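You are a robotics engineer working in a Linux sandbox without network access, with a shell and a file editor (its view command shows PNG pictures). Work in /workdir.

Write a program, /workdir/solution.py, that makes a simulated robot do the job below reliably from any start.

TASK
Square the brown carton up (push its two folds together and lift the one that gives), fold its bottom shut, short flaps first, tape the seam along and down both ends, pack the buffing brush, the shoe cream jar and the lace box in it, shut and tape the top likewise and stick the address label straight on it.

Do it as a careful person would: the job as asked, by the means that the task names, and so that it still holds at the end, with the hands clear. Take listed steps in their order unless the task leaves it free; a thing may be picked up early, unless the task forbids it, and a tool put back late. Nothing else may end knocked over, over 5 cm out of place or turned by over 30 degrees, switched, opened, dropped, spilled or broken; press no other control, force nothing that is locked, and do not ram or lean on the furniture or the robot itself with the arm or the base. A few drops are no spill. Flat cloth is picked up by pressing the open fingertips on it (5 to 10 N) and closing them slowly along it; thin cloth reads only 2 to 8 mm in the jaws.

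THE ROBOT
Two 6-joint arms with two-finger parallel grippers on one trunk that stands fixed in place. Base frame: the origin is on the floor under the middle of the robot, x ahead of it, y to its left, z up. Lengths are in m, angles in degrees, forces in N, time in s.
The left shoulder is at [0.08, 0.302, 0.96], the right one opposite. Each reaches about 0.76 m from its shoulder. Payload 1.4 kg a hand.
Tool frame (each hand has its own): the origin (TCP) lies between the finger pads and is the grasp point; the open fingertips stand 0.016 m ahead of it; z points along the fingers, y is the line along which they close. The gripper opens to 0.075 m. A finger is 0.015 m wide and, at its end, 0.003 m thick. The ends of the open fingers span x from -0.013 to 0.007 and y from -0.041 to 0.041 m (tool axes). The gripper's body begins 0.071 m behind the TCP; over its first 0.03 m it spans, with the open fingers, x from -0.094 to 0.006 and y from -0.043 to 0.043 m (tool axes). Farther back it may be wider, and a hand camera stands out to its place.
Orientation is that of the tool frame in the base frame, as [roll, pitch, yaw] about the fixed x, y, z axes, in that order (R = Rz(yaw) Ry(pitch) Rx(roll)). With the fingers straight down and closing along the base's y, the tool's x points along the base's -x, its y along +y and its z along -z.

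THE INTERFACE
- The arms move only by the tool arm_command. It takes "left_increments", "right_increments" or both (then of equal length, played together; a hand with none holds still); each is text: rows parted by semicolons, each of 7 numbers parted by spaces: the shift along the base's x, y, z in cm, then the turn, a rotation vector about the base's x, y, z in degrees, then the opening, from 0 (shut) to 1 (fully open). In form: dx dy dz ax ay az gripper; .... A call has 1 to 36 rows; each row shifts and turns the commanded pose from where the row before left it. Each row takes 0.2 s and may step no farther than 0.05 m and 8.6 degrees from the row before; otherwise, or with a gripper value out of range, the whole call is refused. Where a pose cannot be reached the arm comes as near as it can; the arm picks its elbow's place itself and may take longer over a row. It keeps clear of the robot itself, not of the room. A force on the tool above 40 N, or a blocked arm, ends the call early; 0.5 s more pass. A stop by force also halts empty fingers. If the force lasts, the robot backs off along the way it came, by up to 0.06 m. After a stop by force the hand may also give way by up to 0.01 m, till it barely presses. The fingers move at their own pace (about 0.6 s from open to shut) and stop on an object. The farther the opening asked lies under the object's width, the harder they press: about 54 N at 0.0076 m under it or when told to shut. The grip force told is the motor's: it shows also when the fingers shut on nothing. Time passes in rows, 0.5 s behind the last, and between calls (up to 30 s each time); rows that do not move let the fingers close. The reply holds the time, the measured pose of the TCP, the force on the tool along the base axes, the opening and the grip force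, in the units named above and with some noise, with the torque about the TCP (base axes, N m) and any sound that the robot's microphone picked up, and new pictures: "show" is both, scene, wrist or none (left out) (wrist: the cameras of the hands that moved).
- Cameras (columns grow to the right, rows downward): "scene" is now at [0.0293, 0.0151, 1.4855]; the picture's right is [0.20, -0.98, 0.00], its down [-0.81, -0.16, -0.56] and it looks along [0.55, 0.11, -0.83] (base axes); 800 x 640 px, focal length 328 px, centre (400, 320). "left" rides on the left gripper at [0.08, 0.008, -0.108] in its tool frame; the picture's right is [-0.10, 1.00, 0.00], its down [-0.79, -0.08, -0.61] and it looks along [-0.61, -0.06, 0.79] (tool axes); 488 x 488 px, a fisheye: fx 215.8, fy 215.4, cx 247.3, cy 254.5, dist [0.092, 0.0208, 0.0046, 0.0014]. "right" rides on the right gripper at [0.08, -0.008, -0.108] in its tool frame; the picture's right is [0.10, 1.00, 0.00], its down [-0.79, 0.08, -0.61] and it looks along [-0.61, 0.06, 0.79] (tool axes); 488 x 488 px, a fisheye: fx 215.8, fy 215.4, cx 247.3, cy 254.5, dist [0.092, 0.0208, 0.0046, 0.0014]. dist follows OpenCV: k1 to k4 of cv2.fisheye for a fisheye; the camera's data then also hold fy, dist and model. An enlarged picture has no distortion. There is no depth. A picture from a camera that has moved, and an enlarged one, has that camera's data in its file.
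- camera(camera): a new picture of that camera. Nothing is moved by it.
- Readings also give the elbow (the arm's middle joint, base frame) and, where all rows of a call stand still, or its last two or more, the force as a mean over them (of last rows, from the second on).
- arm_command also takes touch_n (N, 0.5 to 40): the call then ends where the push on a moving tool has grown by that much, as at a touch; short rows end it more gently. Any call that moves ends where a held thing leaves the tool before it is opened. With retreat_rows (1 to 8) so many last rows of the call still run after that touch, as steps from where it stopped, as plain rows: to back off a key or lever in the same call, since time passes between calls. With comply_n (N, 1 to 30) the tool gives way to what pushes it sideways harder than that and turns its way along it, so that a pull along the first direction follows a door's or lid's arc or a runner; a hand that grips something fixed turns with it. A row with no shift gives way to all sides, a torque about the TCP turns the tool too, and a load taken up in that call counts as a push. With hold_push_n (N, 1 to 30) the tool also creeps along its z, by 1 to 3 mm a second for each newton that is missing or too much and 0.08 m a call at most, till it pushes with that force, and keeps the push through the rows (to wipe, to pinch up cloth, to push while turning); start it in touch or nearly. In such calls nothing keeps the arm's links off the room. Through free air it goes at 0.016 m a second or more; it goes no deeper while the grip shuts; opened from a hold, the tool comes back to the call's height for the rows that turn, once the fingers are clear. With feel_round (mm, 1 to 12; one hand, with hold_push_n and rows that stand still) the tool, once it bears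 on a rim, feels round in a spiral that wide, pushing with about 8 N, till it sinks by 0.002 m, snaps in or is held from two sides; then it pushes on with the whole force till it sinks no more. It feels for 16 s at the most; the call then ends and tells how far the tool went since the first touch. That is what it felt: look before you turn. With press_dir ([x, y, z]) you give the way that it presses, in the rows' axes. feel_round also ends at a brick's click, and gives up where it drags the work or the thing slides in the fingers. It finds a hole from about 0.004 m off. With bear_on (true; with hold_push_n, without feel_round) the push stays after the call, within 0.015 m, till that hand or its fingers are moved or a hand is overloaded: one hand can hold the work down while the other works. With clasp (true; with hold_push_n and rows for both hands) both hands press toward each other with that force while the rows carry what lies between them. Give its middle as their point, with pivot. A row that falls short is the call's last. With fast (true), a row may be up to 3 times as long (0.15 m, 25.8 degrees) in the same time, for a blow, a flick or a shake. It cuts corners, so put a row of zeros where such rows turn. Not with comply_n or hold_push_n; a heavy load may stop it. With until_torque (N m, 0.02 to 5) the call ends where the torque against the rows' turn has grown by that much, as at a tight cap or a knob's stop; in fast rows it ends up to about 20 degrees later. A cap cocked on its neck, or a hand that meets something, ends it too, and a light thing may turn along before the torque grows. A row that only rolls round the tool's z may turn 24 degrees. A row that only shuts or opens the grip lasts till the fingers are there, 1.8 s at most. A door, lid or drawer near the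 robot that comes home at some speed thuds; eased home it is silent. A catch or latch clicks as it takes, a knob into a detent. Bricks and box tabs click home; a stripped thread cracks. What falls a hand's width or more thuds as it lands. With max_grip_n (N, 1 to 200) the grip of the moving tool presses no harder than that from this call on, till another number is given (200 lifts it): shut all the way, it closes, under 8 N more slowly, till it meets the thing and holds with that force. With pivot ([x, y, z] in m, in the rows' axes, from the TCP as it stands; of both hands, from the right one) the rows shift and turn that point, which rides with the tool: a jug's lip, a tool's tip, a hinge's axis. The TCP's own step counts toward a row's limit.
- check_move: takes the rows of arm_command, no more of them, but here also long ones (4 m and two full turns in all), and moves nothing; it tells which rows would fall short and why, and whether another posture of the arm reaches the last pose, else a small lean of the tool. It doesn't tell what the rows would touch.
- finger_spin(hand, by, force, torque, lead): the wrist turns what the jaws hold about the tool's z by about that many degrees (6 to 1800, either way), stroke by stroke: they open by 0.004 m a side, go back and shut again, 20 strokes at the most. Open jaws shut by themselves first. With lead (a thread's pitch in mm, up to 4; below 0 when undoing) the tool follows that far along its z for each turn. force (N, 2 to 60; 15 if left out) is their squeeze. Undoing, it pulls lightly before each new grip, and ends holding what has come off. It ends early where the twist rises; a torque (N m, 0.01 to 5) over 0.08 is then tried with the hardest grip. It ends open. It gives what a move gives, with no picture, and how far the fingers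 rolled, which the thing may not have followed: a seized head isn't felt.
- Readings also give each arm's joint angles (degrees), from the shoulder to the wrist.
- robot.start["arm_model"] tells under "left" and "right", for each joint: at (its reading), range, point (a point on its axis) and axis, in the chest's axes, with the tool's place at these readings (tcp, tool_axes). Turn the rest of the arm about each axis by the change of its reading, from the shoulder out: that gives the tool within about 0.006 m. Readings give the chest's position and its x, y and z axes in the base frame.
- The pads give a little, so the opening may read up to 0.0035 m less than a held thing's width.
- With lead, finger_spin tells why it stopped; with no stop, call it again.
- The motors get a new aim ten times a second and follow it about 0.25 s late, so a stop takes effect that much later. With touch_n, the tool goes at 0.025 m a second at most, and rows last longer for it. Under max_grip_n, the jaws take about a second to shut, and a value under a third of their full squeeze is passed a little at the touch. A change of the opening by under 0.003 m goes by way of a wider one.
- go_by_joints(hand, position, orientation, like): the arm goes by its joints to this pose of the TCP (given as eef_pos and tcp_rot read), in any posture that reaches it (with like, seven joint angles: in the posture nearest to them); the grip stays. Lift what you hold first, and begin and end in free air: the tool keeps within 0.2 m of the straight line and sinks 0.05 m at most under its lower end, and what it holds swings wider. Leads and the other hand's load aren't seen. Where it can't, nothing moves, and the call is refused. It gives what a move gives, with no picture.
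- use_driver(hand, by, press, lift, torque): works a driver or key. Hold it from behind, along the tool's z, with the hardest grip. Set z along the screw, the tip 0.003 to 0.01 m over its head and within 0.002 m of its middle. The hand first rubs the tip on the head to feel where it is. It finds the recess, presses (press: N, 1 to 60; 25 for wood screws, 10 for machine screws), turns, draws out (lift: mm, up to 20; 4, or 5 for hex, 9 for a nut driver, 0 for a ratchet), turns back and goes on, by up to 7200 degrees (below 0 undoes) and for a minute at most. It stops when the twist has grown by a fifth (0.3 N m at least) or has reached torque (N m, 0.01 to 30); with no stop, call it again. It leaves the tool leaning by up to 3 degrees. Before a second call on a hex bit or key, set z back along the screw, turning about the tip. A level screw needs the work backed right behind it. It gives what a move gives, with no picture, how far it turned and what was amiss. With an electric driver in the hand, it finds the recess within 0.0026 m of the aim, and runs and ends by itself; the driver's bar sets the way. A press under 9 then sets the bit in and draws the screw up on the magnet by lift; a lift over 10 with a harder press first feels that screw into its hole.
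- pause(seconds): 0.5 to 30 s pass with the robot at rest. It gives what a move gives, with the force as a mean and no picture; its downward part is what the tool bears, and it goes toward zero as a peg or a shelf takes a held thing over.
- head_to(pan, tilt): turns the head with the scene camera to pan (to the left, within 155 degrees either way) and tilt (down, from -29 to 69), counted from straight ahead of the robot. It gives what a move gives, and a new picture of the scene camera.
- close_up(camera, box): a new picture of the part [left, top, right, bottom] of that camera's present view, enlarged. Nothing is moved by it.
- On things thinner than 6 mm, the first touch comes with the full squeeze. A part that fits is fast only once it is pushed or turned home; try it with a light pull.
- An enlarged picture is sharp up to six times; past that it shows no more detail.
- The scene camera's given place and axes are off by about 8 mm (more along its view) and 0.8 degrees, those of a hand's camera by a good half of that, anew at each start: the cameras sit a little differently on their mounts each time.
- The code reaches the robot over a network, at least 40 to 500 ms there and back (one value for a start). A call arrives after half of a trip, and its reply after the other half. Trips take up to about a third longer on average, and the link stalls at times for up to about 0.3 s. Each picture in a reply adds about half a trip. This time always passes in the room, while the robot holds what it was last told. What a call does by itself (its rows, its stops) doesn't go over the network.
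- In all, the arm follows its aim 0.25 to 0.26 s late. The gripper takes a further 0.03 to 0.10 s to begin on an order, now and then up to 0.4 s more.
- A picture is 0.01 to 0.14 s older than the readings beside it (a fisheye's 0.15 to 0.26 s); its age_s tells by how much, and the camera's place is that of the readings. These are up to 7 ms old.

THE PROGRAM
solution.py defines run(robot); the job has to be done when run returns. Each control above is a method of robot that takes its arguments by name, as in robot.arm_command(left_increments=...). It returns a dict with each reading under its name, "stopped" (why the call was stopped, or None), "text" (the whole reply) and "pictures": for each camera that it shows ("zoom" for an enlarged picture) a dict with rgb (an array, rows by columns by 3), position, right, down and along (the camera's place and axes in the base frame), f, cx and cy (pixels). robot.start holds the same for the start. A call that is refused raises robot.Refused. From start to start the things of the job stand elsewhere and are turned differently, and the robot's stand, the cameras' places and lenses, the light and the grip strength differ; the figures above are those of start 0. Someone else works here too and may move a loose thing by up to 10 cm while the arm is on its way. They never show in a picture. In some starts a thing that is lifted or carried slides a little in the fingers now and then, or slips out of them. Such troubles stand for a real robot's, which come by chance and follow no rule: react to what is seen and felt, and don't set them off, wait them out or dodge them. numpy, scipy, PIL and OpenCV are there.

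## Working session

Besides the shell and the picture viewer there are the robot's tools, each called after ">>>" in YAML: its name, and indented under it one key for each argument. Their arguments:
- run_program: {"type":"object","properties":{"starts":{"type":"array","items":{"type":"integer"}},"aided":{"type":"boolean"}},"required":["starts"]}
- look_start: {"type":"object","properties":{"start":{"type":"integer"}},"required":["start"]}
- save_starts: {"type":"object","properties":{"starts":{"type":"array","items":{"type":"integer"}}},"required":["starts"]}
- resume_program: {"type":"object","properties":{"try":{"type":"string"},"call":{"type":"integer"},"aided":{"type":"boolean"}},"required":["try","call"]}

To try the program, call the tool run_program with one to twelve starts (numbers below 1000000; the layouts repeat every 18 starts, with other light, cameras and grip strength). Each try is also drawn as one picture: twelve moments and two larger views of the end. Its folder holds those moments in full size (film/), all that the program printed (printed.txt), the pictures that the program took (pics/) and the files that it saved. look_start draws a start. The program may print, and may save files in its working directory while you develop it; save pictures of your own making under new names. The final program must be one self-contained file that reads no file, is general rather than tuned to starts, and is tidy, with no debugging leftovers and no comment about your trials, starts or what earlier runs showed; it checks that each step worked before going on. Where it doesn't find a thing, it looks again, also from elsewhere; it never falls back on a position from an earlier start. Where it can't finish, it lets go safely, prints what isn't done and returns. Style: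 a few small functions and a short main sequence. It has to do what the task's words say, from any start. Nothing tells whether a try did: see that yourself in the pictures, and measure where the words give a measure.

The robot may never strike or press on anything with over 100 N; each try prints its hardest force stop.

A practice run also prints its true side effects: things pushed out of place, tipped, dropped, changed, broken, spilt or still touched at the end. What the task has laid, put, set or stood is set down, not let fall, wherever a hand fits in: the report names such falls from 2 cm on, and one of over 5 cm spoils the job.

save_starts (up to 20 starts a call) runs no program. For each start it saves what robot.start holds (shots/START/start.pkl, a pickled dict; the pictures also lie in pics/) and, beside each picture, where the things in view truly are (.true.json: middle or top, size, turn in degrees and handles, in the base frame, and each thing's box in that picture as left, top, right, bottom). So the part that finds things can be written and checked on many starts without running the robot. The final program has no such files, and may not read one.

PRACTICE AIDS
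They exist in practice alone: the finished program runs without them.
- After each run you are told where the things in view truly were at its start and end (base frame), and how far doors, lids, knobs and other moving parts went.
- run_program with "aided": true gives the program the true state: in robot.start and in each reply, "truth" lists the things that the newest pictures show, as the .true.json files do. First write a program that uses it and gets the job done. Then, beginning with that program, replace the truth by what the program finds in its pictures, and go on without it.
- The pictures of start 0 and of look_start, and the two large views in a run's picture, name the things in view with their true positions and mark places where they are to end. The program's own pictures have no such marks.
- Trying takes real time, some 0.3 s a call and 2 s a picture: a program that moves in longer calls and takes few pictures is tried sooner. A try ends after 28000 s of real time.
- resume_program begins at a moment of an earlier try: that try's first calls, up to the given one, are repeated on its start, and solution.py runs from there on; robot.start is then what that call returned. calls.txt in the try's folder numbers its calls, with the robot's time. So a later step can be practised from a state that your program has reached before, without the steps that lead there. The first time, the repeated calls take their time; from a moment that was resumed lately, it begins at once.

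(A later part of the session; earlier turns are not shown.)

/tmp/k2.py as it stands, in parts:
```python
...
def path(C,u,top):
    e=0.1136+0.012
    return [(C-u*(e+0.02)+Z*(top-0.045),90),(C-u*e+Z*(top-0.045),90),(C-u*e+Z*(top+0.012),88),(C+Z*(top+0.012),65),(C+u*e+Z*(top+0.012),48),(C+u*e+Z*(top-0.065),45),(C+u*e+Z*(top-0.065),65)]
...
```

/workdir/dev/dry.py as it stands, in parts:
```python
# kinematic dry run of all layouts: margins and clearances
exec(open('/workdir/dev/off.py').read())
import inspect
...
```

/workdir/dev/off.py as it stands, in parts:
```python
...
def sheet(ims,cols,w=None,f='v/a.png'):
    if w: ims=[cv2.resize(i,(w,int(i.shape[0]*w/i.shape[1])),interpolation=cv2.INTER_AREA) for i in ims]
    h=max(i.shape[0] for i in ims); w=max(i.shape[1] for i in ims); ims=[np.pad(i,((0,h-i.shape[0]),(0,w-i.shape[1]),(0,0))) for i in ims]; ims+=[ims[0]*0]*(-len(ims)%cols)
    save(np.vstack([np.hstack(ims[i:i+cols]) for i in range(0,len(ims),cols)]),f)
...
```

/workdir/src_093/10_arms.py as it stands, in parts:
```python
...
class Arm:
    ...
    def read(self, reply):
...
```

```bash
cd /workdir; cat dev/sum.sh; dev/sum.sh 093 200 8
```

```text
#!/bin/bash
# sum.sh RUNPREFIX: failures and last step of each start
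cd /workdir; for d in runs/$1_*; do echo "--- $d: $(grep '==' $d/log.txt | tail -1)"; awk '/==/{s=$4} /FAILED|CRASH|DONE|GAVE/{print "s" s, $0}' $d/log.txt | cut -c1-${2:-230} | head -${3:-8}; done
--- runs/093_start11: [672 t1166] == 26 put the tape gun back real 2027
s6 [180 t294] FAILED ('stopped in row 17 (left hand): the force on the tool passed its limit at 40 N (the readings are from after the stop); the commanded pose is now the  [('together', 343), ('go', 3
s26 [674 t1173] FAILED ('a pose was out of reach',) [('together', 343), ('go', 330)]
s26 [708 t1233] DONE true (365 -49 -4) z792 tilt 90 Kt:90 Kw:90 ft:90 lt:91 lw:90 rt:90 rw:90 true (322 -44 177) z845 tilt 0 real 2125
--- runs/093_start12: [682 t1259] == 26 put the tape gun back real 2091
s6 [219 t389] FAILED ('the carton does not look as it should',) [('run', 2057), ('carry_out', 1943), ('tip_over', 1420), ('see_tipped', 1392), ('see_carton', 899)]
s26 [707 t1309] DONE true (363 -47 -3) z792 tilt 90 Kt:90 Kw:91 fb:90 ft:90 lb:90 lt:93 lw:89 rt:91 rw:89 true (323 -41 177) z846 tilt 0 real 2161
--- runs/093_start14: [712 t1407] == 26 put the tape gun back real 2338
s26 [737 t1460] FAILED ('the tape gun is not where it was put',) [('<module>', 74), ('run', 2057), ('carry_out', 1943), ('put_gun_back', 1870), ('move_gun', 1159)]
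s26 [762 t1501] FAILED ('the tape gun has slipped out',) [('move_gun', 1157), ('shift', 1076), ('put', 1067), ('check_hold', 1040)]
s26 [802 t1562] DONE true (398 -48 -4) z792 tilt 90 Kb:90 Kt:90 Kw:90 fb:90 ft:90 lt:91 lw:90 rt:90 rw:90 true (361 -34 177) z845 tilt 0 real 2567
--- runs/093_start15: [707 t1321] == 26 put the tape gun back real 2199
s26 [733 t1372] DONE true (405 63 -1) z792 tilt 90 Kt:90 Kw:90 fb:90 ft:90 lb:90 lt:92 lw:90 rt:90 rw:90 true (364 70 179) z845 tilt 0 real 2267
--- runs/093_start16: [669 t1282] == 26 put the tape gun back real 2133
s6 [213 t391] FAILED ('the carton does not look as it should',) [('run', 2057), ('carry_out', 1943), ('tip_over', 1420), ('see_tipped', 1392), ('see_carton', 899)]
s26 [696 t1333] DONE true (369 -47 -4) z792 tilt 90 Kb:90 Kt:90 Kw:90 fb:90 ft:90 lt:90 lw:90 rt:90 rw:90 true (330 -43 176) z845 tilt 0 real 2205
--- runs/093_start17: [697 t1268] == 26 put the tape gun back real 2369
s6 [227 t387] FAILED ('the carton does not look as it should',) [('run', 2057), ('carry_out', 1943), ('tip_over', 1420), ('see_tipped', 1392), ('see_carton', 899)]
s26 [724 t1317] DONE true (367 -41 -4) z792 tilt 90 Kt:90 Kw:90 ft:90 lb:90 lt:91 lw:90 rt:90 rw:90 true (327 -36 173) z846 tilt 0 real 2450
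--- runs/093_start2: [513 t920] == 24 tape the top real 1475
s3 [139 t219] FAILED ('stopped in row 5 (left hand): the held thing left the tool; the commanded pose is now the measured one',) [('move', 339), ('go', 330)]
s6 [203 t326] FAILED ('the carton does not look as it should',) [('run', 2057), ('carry_out', 1943), ('tip_over', 1420), ('see_tipped', 1392), ('see_carton', 899)]
s24 [549 t978] FAILED ('the roller has left its way',) [('lay_tape', 1714), ('touch', 1684), ('roll', 1676)]
s24 [570 t1018] FAILED ('a pose was out of reach',) [('together', 343), ('go', 330)]
s24 [580 t1037] FAILED ('a pose was out of reach',) [('together', 343), ('go', 330)]
s24 [590 t1055] FAILED ('a pose was out of reach',) [('together', 343), ('go', 330)]
s24 [597 t1067] GAVE UP
--- runs/093_start3: [434 t723] == 16 pack the buffing brush real 1317
s3 [155 t242] FAILED ('stopped in row 5 (left hand): the held thing left the tool; the commanded pose is now the measured one',) [('move', 339), ('go', 330)]
s15 [415 t693] FAILED ('the carton has not turned',) [('<module>', 74), ('run', 2057), ('carry_out', 1943), ('tip_over', 1420), ('see_tipped', 1396)]
s16 [451 t748] FAILED ('stopped in row 6 (left hand): the arm was blocked (hand on something outside); the commanded pose is now the measured one',) [('lower', 1174), ('move', 339), ('go', 330)]
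s16 [480 t792] FAILED ('the left arm cannot reach so far',) [('move', 339), ('go', 329), ('_command', 2028), ('command', 276), ('solve', 267)]
s16 [481 t793] FAILED ('the left arm cannot reach so far',) [('move', 339), ('go', 329), ('_command', 2028), ('command', 276), ('solve', 267)]
s16 [509 t830] FAILED ('the left arm cannot reach so far',) [('move', 339), ('go', 329), ('_command', 2028), ('command', 276), ('solve', 267)]
s16 [510 t832] FAILED ('the left arm cannot reach so far',) [('move', 339), ('go', 329), ('_command', 2028), ('command', 276), ('solve', 267)]
s16 [538 t868] FAILED ('the left arm cannot reach so far',) [('move', 339), ('go', 329), ('_command', 2028), ('command', 276), ('solve', 267)]
--- runs/093_start4: [646 t1182] == 26 put the tape gun back real 1965
s6 [189 t331] FAILED ('the carton does not look as it should',) [('run', 2057), ('carry_out', 1943), ('tip_over', 1420), ('see_tipped', 1392), ('see_carton', 899)]
s26 [673 t1231] DONE true (369 -15 -3) z792 tilt 90 Kt:90 Kw:90 ft:90 lb:90 lt:91 lw:90 rt:90 rw:90 true (327 -8 177) z845 tilt 0 real 2041
--- runs/093_start5: [700 t1319] == 26 put the tape gun back real 2437
s5 [185 t324] FAILED ('stopped in row 14 (right hand): the force on the tool passed its limit at 40 N (the readings are from after the stop); the commanded pose is now the [('crack', 1307), ('go', 330
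s6 [222 t399] FAILED ('the carton has not come along',) [('<module>', 74), ('run', 2057), ('carry_out', 1943), ('tip_over', 1407), ('slide', 1448)]
s26 [727 t1369] DONE true (448 -46 -3) z792 tilt 90 Kt:90 Kw:90 fb:90 ft:90 lt:93 lw:90 rt:91 rw:90 true (406 -45 177) z845 tilt 0 real 2526
--- runs/093_start8: [677 t1278] == 26 put the tape gun back real 2365
s26 [703 t1328] DONE true (401 -13 -2) z792 tilt 90 Kt:90 Kw:90 ft:90 lb:90 lt:91 lw:90 rt:90 rw:90 true (359 -11 178) z845 tilt 0 real 2447
--- runs/093_start9: [677 t1245] == 26 put the tape gun back real 2110
s6 [206 t364] FAILED ('the carton does not look as it should',) [('run', 2057), ('carry_out', 1943), ('tip_over', 1420), ('see_tipped', 1392), ('see_carton', 899)]
s12 [271 t533] FAILED ('the tape gun has slipped out',) [('tape', 1753), ('pick', 1024), ('check_hold', 1040)]
s26 [704 t1296] DONE true (372 -42 -4) z792 tilt 90 Kb:90 Kt:90 Kw:92 fb:90 ft:90 lt:91 lw:88 rt:92 rw:88 true (332 -37 176) z845 tilt 0 real 2184
```

```bash
cd /workdir; cat > dev/ends.py <<'E'
exec(open('/workdir/dev/off.py').read())
ims=[]
for d in sorted(glob.glob('runs/%s_*'%sys.argv[1]),key=lambda s:int(s.split('start')[1])):
    for t in (1,3):
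        f=d+'/ends%d.png'%t; im=cv2.imread(f)[...,::-1].copy() if os.path.exists(f) else np.zeros((175,458,3),np.uint8)
        cv2.putText(im,d.split('start')[1]+(' bottom' if t==1 else ' top'),(170,168),0,0.6,(0,0,255),2); ims.append(im)
sheet(ims,4,400)
E
python3 dev/ends.py 093
```

```text
(no output)
```

View /workdir/v/a.png

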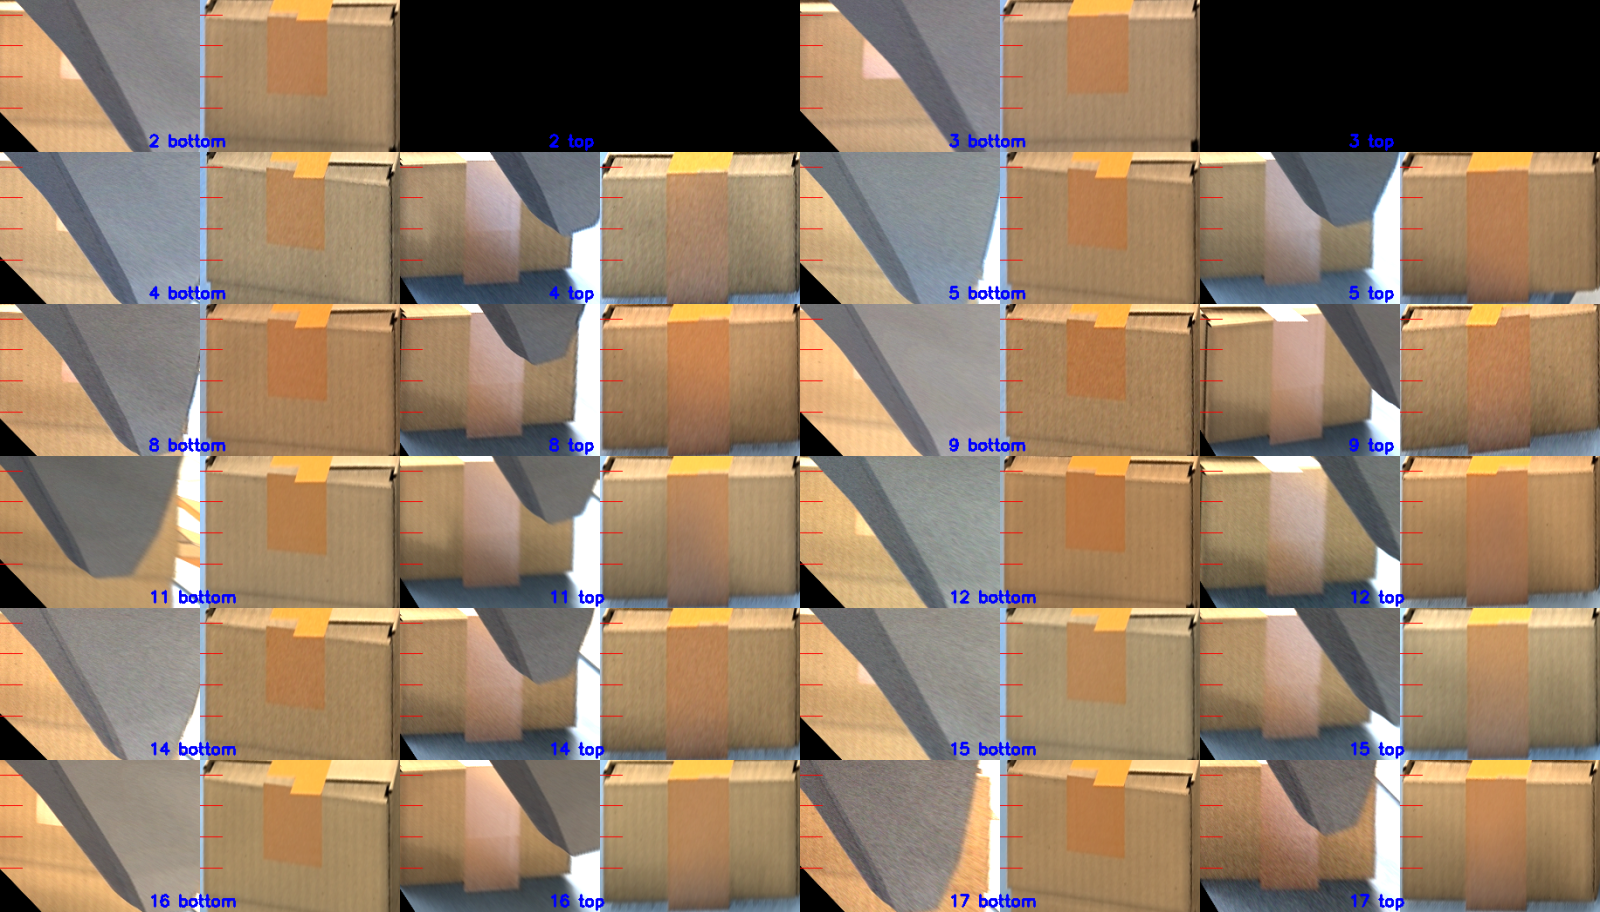

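```bash
cd /workdir; wc -l src/*; cat src/50_carton*
```

```text
   95 src/00_geometry.py
  341 src/10_arms.py
  165 src/20_cameras.py
  221 src/30_find.py
  396 src/40_job.py
  378 src/50_carton.py
  258 src/60_tape.py
  100 src/70_main.py
 1954 total


# ---------------------------------------------------------------- squaring up and turning over

WALL_RISE = 0.15        # from the hinge of the flat carton's right wall to its fold
AIRBORNE = 0.03         # how high the carton is lifted while it is tipped
LEAVING = (1, 0.004, 0.013), (1, 0.04, 0.035)       # how far up and out the hands go after a tip


def see_flat(job):
    """The flat carton's place, with its printed panel on the right."""
    flat = job.find(FLAT)
    view = job.sight(flat.at(), 0.25).view
    band = np.array(list(product(np.linspace(-0.012, 0.012, 7), np.linspace(0.06, 0.16, 40), [0.012])))
    pixels = [np.int32(np.clip(view.project(flat.placed(band * (1, side, 1))), 0, vec(*view.size) - 1))
              for side in (-1, 1)]
    right, left = (np.subtract(*np.percentile(view.rgb[v, u, 0], (60, 10))) for u, v in map(np.transpose, pixels))
    return flat._replace(yaw=wrap(flat.yaw + 180 * (left > right)))


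def drag_flat(job):
    """Brings the flat carton to its spot, in strokes of both hands."""
    bot, goal = job.bot, job.flat_spot
    for _ in range(12):
        flat = see_flat(job)
        if flat.near(goal, 0.012, 4):
            return flat
        turn, move = np.clip(goal.yaw - flat.yaw, -25, 25), goal.at() - flat.at()
        middle = Place(min(flat.x, 0.47), flat.y, -turn / 2, 0.012)

        def pose(hand, t, up, press=0, pull=0):
            start = middle.at(y=0.1 * SIDE[hand])
            path = [flat.at() + move * s + rot(Z, turn * s) @ (start - flat.at()) for s in (0, t, 1)]
            return to(path[1] + Z * up, rot(Z, turn * (t - 0.5)) @ aim(-90 * SIDE[hand], 70), 1,
                      pull * unit(path[2] - path[0]) - Z * press, at=TIP)

        bot.travel(*(pose(hand, 0, 0.07) for hand in SIDE))
        bot.together(pose, (0, 0.01))
        bot.settle()
        bot.together(pose, (0, 0), (0, 0, 4), (0.1, 0, 4, 1.5), (1, 0, 4, 1.5), (1, 0), speed=0.06,
                     spin=20)
        bot.together(pose, (1, 0.07))
        bot.travel(READY, READY)
    raise Failed('the flat carton cannot be brought to its spot')


def lifting(carton, p, push=None):
    """The right hand's outer fingertip at p."""
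    return to(p, carton.axes @ rot(X, 20) @ DOWN, 1, push, at=TIP, finger=-1)


def take_folds(bot, carton, angle, height):
    """Sets a finger against each outer fold of the carton, whose right wall has risen so far.

    A flat carton gives easily only if the right fingertip is at the height of its upper layer.
    """
    left, right, along = bot.left, bot.right, carton.axes[:, 1]
    out = 0.122 + 0.075 * cos(angle) + 0.0036 * sin(angle)
    held = carton.at(-0.01, out)
    lifted = carton.at(-0.01, -out, max(WALL_RISE * sin(angle) - 0.008, 0))
    bot.travel(to(held + Z * 0.1, carton.axes @ HOLDING_FOLD, 0, at=TIP),
               lifting(carton, lifted + Z * 0.07))
    bot.go(to(held + Z * 0.025), to(lifted + Z * 0.02))
    bot.settle()
    bot.go(to(held - Z * 0.005), to(lifted - Z * 0.012 * (angle == 0)), speed=0.04)
    require(left.now()[2] < TABLE + 0.012, 'the left hand does not get down beside the carton')
    lifted[2] = right.now()[2] + height * (angle == 0)
    bot.go(to(left.now(), push=-Z * 6), to(lifted), speed=0.05)
    for _ in range(3):
        bot.settle('right', tries=3, within=0.0008)
        bot.go(right=to(lifted + along * 0.05), speed=0.03)
        if angle or norm(left.now() - right.now()) > 0.36:
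            return
        lifted[2] -= 0.0015
        bot.go(right=[to(lifted + Z * 0.005), to(lifted - Z * 0.002), to(lifted)], speed=0.05)
    raise Failed('the fingers do not catch the folds')


def crack(bot, along):
    """Pushes the two folds together and lifts the right one, which then gives."""
    left, right, start = bot.left, bot.right, bot.right.now()
    for force in (14, 24):
        bot.go(to(left.now(), push=-Z * 6 - along * 0.75 * force),
               to(right.now(), push=along * force))
        span = norm(left.now() - right.now())
        bot.go(right=to(right.now() + Z * 0.055 + along * 0.008), speed=0.03)
        if 0.32 < norm(left.now() - right.now()) < span - 0.004:
            return True
    bot.go(to(push=-Z * 6 - along * 6), to(start, push=along * 8), speed=0.05)
    return False


def swing(bot, carton):
    """Raises the lifted wall upright, and well beyond so that it stays."""
    left, right, along = bot.left, bot.right, carton.axes[:, 1]
    start = np.degrees(np.arcsin(min((right.now()[2] - TABLE - 0.0045) / WALL_RISE, 1)))

    def out(angle):
        return sin(angle) * Z - cos(angle) * along

    def arc(angle):
        inwards = np.interp(angle, (27, 40, 55, 70, 90), (14, 8, 6, 4, 2))
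        return lifting(carton, hinge + WALL_RISE * out(angle),
                       3 * out(angle + 90) - inwards * out(angle))

    hinge = right.now() - WALL_RISE * out(start)
    bot.go(to(push=-Z * 6 - along * 8), arc(start), speed=0.05)
    bot.go(to(push=-Z * 6 - along * 4), [arc(angle) for angle in np.linspace(start, 90, 7)[1:]],
           speed=0.06)
    bot.go(right=to(right.p - Z * 0.024, push=along * 1.5 - Z * 4), speed=0.04)
    bot.go([to(left.now() + along * 0.02 + Z * 0.06, push=FREE), to(left.now() + along * 0.1 + Z * 0.19)],
           speed=0.1)
    top = right.now()
    beyond = [to(top + WALL_RISE * (out(angle) - Z) - along * back, push=-Z * 3) for angle, back in (
        (105, 0), (120, 0), (130, 0.025), (145, 0.06), (130, 0.06), (115, 0.06), (100, 0.06))]
    bot.go(right=beyond[:4], speed=0.06)
    bot.pause(6)
    bot.go(right=beyond[4:], speed=0.06)
    bot.go(right=to(right.p + Z * 0.05 - along * 0.03, push=FREE), speed=0.06)
    bot.go(right=to(right.p - along * 0.1))


def square_up(job):
    bot = job.bot
    bot.travel(READY, READY)
    angle = 90 + job.see_carton()[1][0] if job.carton else 0
    if angle < 10:
        angle, job.carton = 0, drag_flat(job)
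    take_folds(bot, job.carton, angle, job.fold_height)
    if angle < 20 and not crack(bot, job.carton.axes[:, 1]):
        job.fold_height += 0.0015
        raise Failed('the carton does not open')
    swing(bot, job.carton)
    bot.travel(READY, READY)
    job.carton = Place(*job.carton.at(y=0.05 * cos(angle))[:2], job.carton.yaw)
    require(abs(job.see_carton()[1][0]) < 14, 'the carton does not stay square')
    del job.places[FLAT]


def tipping(job, goal):
    """The least room for the hands when they tip the carton to the goal, and their poses.

    The lower fingertips press harder, so that the carton's weight turns it the same way as the hands.
    """
    start, turns = job.carton._replace(z=0), job.turns

    def pose(hand, t, up=0, out=0, clasp=0, down=0, style=None):
        s, place, angle = SIDE[hand], start.towards(goal, t), 90 * (turns + t)
        dip, inwards = style or best[hand][1]
        R, z = place.axes @ rot(Y, 90 * t), rot(Z, -s * inwards) @ X
        tool, lower = R @ rot(Y, dip) @ frame(z, np.cross(z, s * Z)), Y * s * 0.014
        height = abs(cos(angle)) * HALF_WIDTH + max(sin(angle) * OPEN_END, -sin(angle) * SHUT_END)
        p = place.at(z=height + up) + R @ vec(-0.01 * turns, s * (HALF_LENGTH + 0.003 + out), 0)
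        return to(p + tool @ lower, tool, 0.9, -s * clasp * R[:, 1] - Z * down, at=TIP + lower)

    marks = (0, 0.04, 0.05), (0,), (0.4, AIRBORNE), (0.7, AIRBORNE), (1, AIRBORNE), *LEAVING
    best = {hand: max((job.ease(hand, [pose(hand, *mark, style=style) for mark in marks]), style)
                      for style in product(range(15, 55, 5), (35, 45, 55))) for hand in SIDE}
    return min(best.values())[0], pose, goal


def easiest_tipping(job, spot):
    goals = (spot._replace(y=spot.y + aside, yaw=spot.yaw + turn)
             for aside, turn in product((0, 0.015, -0.012), (0, -4)))
    return max((tipping(job, goal) for goal in goals), key=lambda t: min(t[0], 7))


def see_tipped(job, goal):
    """Finds out if the carton has turned: its outline is much the same then, but lies elsewhere."""
    seen, before = [], job.turns
    for job.turns, job.folds in ((before, job.folds), (before + 1, [0, 0, 0, 0])):
        job.carton = goal._replace(z=HINGES[job.turns])
        with suppress(Failed):
            job.see_carton()
            seen.append((norm(goal.own(job.carton.at())[:2]), job.turns, job.carton, job.folds))
    require(seen, 'the carton does not look as it should')
    _, job.turns, job.carton, job.folds = min(seen)
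    require(job.turns > before, 'the carton has not turned')


def tip_over(job, turns):
    """Clasps the carton by its ends and tips it away from the robot by a quarter turn."""
    bot, spot = job.bot, job.packing_spot if turns == 3 else job.turning_spot
    job.see_carton()
    if job.turns == turns:
        return
    ease, pose, goal = easiest_tipping(job, spot)
    if ease < 5 and not job.carton.near(job.turning_spot, 0.012, 3):
        slide(job, job.turning_spot)
        ease, pose, goal = easiest_tipping(job, spot)
    bot.travel(*(pose(hand, 0, 0.04, 0.05) for hand in SIDE))
    bot.together(pose, (0, 0, 0.025))
    bot.settle()
    bot.together(pose, (0,), (0, 0, 0, 10), speed=0.04)
    require(abs(norm(bot.left.now() - bot.right.now()) - 2 * HALF_LENGTH) < 0.028,
            'the hands do not have the carton between them')
    with tolerance(job):
        bot.together(pose, *((t, AIRBORNE, 0, 10) for t in np.linspace(0, 1, 10)), speed=0.1, spin=30)
        bot.together(pose, (1, -0.003, 0, 10), (1, -0.003, 0, 10, 2), speed=0.04)
        bot.together(pose, (1,), *LEAVING, speed=0.06)
        bot.travel(READY, READY)
    see_tipped(job, goal)


def slide(job, goal):
    """Clasps the lying or shut carton by its ends and slides it to the goal."""
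    bot = job.bot
    job.see_carton()
    start, goal = job.carton, goal._replace(z=job.carton.z)
    x, z = (-0.05, -0.05) if job.turns % 2 else (0, 0.07)

    def pose(hand, t, out=0, clasp=0, back=0, style=None):
        s, place = SIDE[hand], start.towards(goal, t)
        inwards, dip = style or styles[hand]
        R = place.axes @ aim(-s * inwards, dip)
        return to(place.at(x, s * (HALF_LENGTH + out), z) - R[:, 2] * back, R, 0,
                  -s * clasp * place.axes[:, 1], at=TIP)

    marks = (0, 0.02, 0, 0.08), (0,), (0.5,), (1,), (1, 0.02, 0, 0.08)
    styles = {hand: max(product((30, 40, 50, 60), repeat=2), key=lambda style: job.ease(
        hand, [pose(hand, *mark, style=style) for mark in marks])) for hand in SIDE}
    bot.together(pose, (0, 0.02, 0, 0.08), (0, 0.02))
    bot.settle()
    bot.together(pose, (0,), (0, 0, 5), speed=0.04)
    bot.together(pose, *((t, 0, 5) for t in np.linspace(0, 1, 5)), speed=0.08, spin=20)
    job.carton = goal
    bot.together(pose, (1,), (1, 0.02), (1, 0.02, 0, 0.08), speed=0.1)
    bot.travel(READY, READY)
    job.see_carton()
    require(job.carton.near(goal, 0.03, 10), 'the carton has not come along')


# ---------------------------------------------------------------- folding the flaps

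TAPING_SPOT = Place(0.45, -0.11, 42)
RIGHT_AWAY = vec(0.35, -0.33, 1)
NEAR, FAR = -1, 1


def on_short_flap(lid, hand, fold, press=0, down=0, off=0, radius=0.052):
    """The hand's shut fingertips on the short flap of its side, which is folded in so far."""
    s = SIDE[hand]
    up, out = vec(0, -s * sin(fold), cos(fold)), vec(0, s * cos(fold), sin(fold))
    dip = np.interp(fold, (0, 60, 120), (35, 55, 72))
    return to(lid.placed(vec(0, s * SHORT_HINGE, -0.004) + up * radius + out * (0.005 + off)),
              lid.axes @ aim(-90 * s, dip), 0, -press * lid.axes @ out - Z * down, at=TIP)


def on_long_flap(lid, flap, fold, radius, along, off=0):
    return lid.placed(X * flap * LONG_HINGE + rot(Y, -flap * fold) @ vec(flap * (0.004 + off), along, radius))


def pinching(lid, hand, flap, fold=0, back=0, grip=None, push=FREE):
    """The hand's fingers either side of a long flap, near the end on that hand's side."""
    R = lid.axes @ rot(Y, -flap * fold) @ aim(-90 * SIDE[hand], 47)
    p = on_long_flap(lid, flap, fold, 0.058, 0.068 * SIDE[hand], -0.004)
    return to(p - R[:, 2] * back, R, grip, push, at=TCP)


def crease_short_flap(job, hand):
    """Folds a short flap in for the first time, while the other hand backs the carton."""
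    job.see_carton()
    bot, lid, s = job.bot, job.carton, SIDE[hand]

    def pose(who, fold, press=0, down=0, off=0):
        if who == hand:
            return on_short_flap(lid, hand, fold, press, down, off)
        return to(lid.at(0, -s * (SHORT_HINGE + 0.004 + off), -0.03), lid.axes @ aim(90 * s, 48), 0,
                  s * press * max(cos(fold), 0) * lid.axes[:, 1], at=TIP)

    bot.together(pose, (0, 0, 0, 0.04), (0, 0, 0, 0.012), spin=70)
    bot.settle()
    bot.together(pose, (0,), (5, 5.5, 2), (15, 5.5, 2), (30, 3, 2.5), (45, 2, 2), (60, 1, 2),
                 (75, 0, 2), (90, 0, 2), (100, 0, 2), speed=0.05)
    require(norm(bot.arms[hand].lag()) < 0.025, f'the {hand} short flap does not fold')
    bot.together(pose, (90,), (70,), (50,), (30, 0, 0, 0.04), speed=0.12)
    job.folds[2 + (s > 0)] = 60


def set_short_flap(job, hand):
    """Bends a short flap deep into the carton and holds it there, so that it then stays level."""
    job.see_carton()
    bot, lid, helper = job.bot, job.carton, OTHER[hand]
    outwards = SIDE[hand] * lid.axes[:, 1]

    def pose(who, fold, press=0, radius=0.052, off=0):
        if who == hand:
            return on_short_flap(lid, hand, fold, press, 0, off, radius)
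        return pinching(lid, helper, NEAR, push=outwards * press * cos(fold) - Z * 2)

    bot.go(**{hand: [pose(hand, 30, off=0.06), pose(hand, 45, off=0.01)],
              helper: [pinching(lid, helper, NEAR, 0, 0.08, 0.45), pinching(lid, helper, NEAR)]},
           spin=70)
    bot.settle()
    bot.move(helper, to(grip=0))
    bot.together(pose, (60, 1), (75, 2), (90, 2), (105, 2), (120, 2), (132, 2, 0.055),
                 (141, 3, 0.057), speed=0.05)
    require(norm(bot.arms[hand].lag()) < 0.025, f'the {hand} short flap does not bend in')
    bot.pause(25)
    bot.together(pose, (130,), (110,), (90,), (60,), (40, 0, 0.052, 0.04), speed=0.12)
    bot.move(helper, to(grip=0.45, push=FREE))
    bot.move(helper, pinching(lid, helper, NEAR, 0, 0.09))
    job.folds[2 + (hand == 'left')] = 85


def take_long_flap(job, flap):
    bot, lid, fold = job.bot, job.carton, job.folds[flap == FAR]
    bot.go([pinching(lid, 'left', flap, fold, 0.08, 0.45), pinching(lid, 'left', flap, fold)],
           spin=70)
    bot.settle('left')
    bot.go(to(grip=0))


def crease_long_flap(job, flap, down):
    """Bends the long flap that the left hand pinches inwards, and lets it go."""
    bot, lid = job.bot, job.carton
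    bot.go([pinching(lid, 'left', flap, fold, push=-Z * down) for fold in (0, 15, 30, 42)], spin=20)
    bot.go(pinching(lid, 'left', flap, 21), spin=30)
    bot.go(to(grip=0.4))
    bot.go(pinching(lid, 'left', flap, 21, 0.08), speed=0.1)
    job.folds[flap == FAR] = 19
    job.see_carton()


def bring_to_taping(job):
    """Draws the carton by its near long flap to where it is taped, and creases that flap."""
    bot = job.bot
    job.see_carton()
    start, goal = job.carton, TAPING_SPOT._replace(z=job.carton.z)
    bot.go(right=to(RIGHT_AWAY, aim(20, 60), 0, at=TIP), spin=70)
    take_long_flap(job, NEAR)
    bot.go([pinching(start.towards(goal, t), 'left', NEAR) for t in (0.33, 0.66, 1)], speed=0.08,
           spin=20)
    bot.settle('left')
    job.carton = goal
    crease_long_flap(job, NEAR, 7)
    require(job.carton.near(goal, 0.025, 10), 'the carton has not come along')


def shut_long_flaps(job):
    """Presses both long flaps down; the left hand then keeps them shut."""
    bot, folds, fresh = job.bot, (30, 45, 60, 75, 90), job.folds[1] == 0

    def need(fold):
        return np.interp(fold, (18, 45, 60, 90), (0, 5, 6.3, 8)) * (1 if fresh else fold / 90)

    def pressing(fold, press=0, off=0, back=0):
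        lid = job.carton
        return to(on_long_flap(lid, NEAR, fold, 0.058, -0.08 - back, off), lid.axes @ aim(0, 55), 0,
                  lid.axes @ rot(Y, fold) @ X * press, at=TIP)

    def hooking(fold, press=0, off=0, along=0.045):
        lid = job.carton
        return to(on_long_flap(lid, FAR, fold, 0.06, along, off), lid.axes @ aim(-90, 52), 0.44,
                  -lid.axes @ rot(Y, -fold) @ X * press, at=TIP, finger=1)

    job.see_carton()
    if fresh:
        take_long_flap(job, FAR)
    elif not job.carton.near(TAPING_SPOT, 0.03, 10):
        slide(job, TAPING_SPOT)
    bot.go(right=[to(RIGHT_AWAY, aim(20, 60), 0, at=TIP), pressing(15, 0, 0.04, 0.08),
                  pressing(15, 0, 0.012)], spin=70)
    bot.settle('right')
    backing = [to(push=-job.carton.axes[:, 0] * 0.7 * need(fold) * cos(fold)) for fold in folds]
    job.folds[0] = 90
    bot.go(backing if fresh else None,
           [*(pressing(fold, need(fold)) for fold in folds), pressing(90, 11)], speed=0.05)
    require(job.carton.own(bot.right.now())[2] < 0.02, 'the near long flap does not shut')
    if fresh:
        crease_long_flap(job, FAR, 4)
    bot.go([hooking(15, 0, 0.012, 0.15), hooking(15, 0, 0.012)], spin=70)
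    bot.settle('left')
    job.folds = [90] * 4
    bot.go([hooking(fold, need(fold)) for fold in folds], speed=0.05)
    bot.go(to(at=TIP, push=-Z * 14))
    require(job.carton.own(bot.left.now())[2] < 0.02, 'the far long flap does not shut')
    bot.go(right=[pressing(90), pressing(90, 0, 0.08), to(RIGHT_AWAY, DOWN, 1, at=TCP)], spin=70)
```

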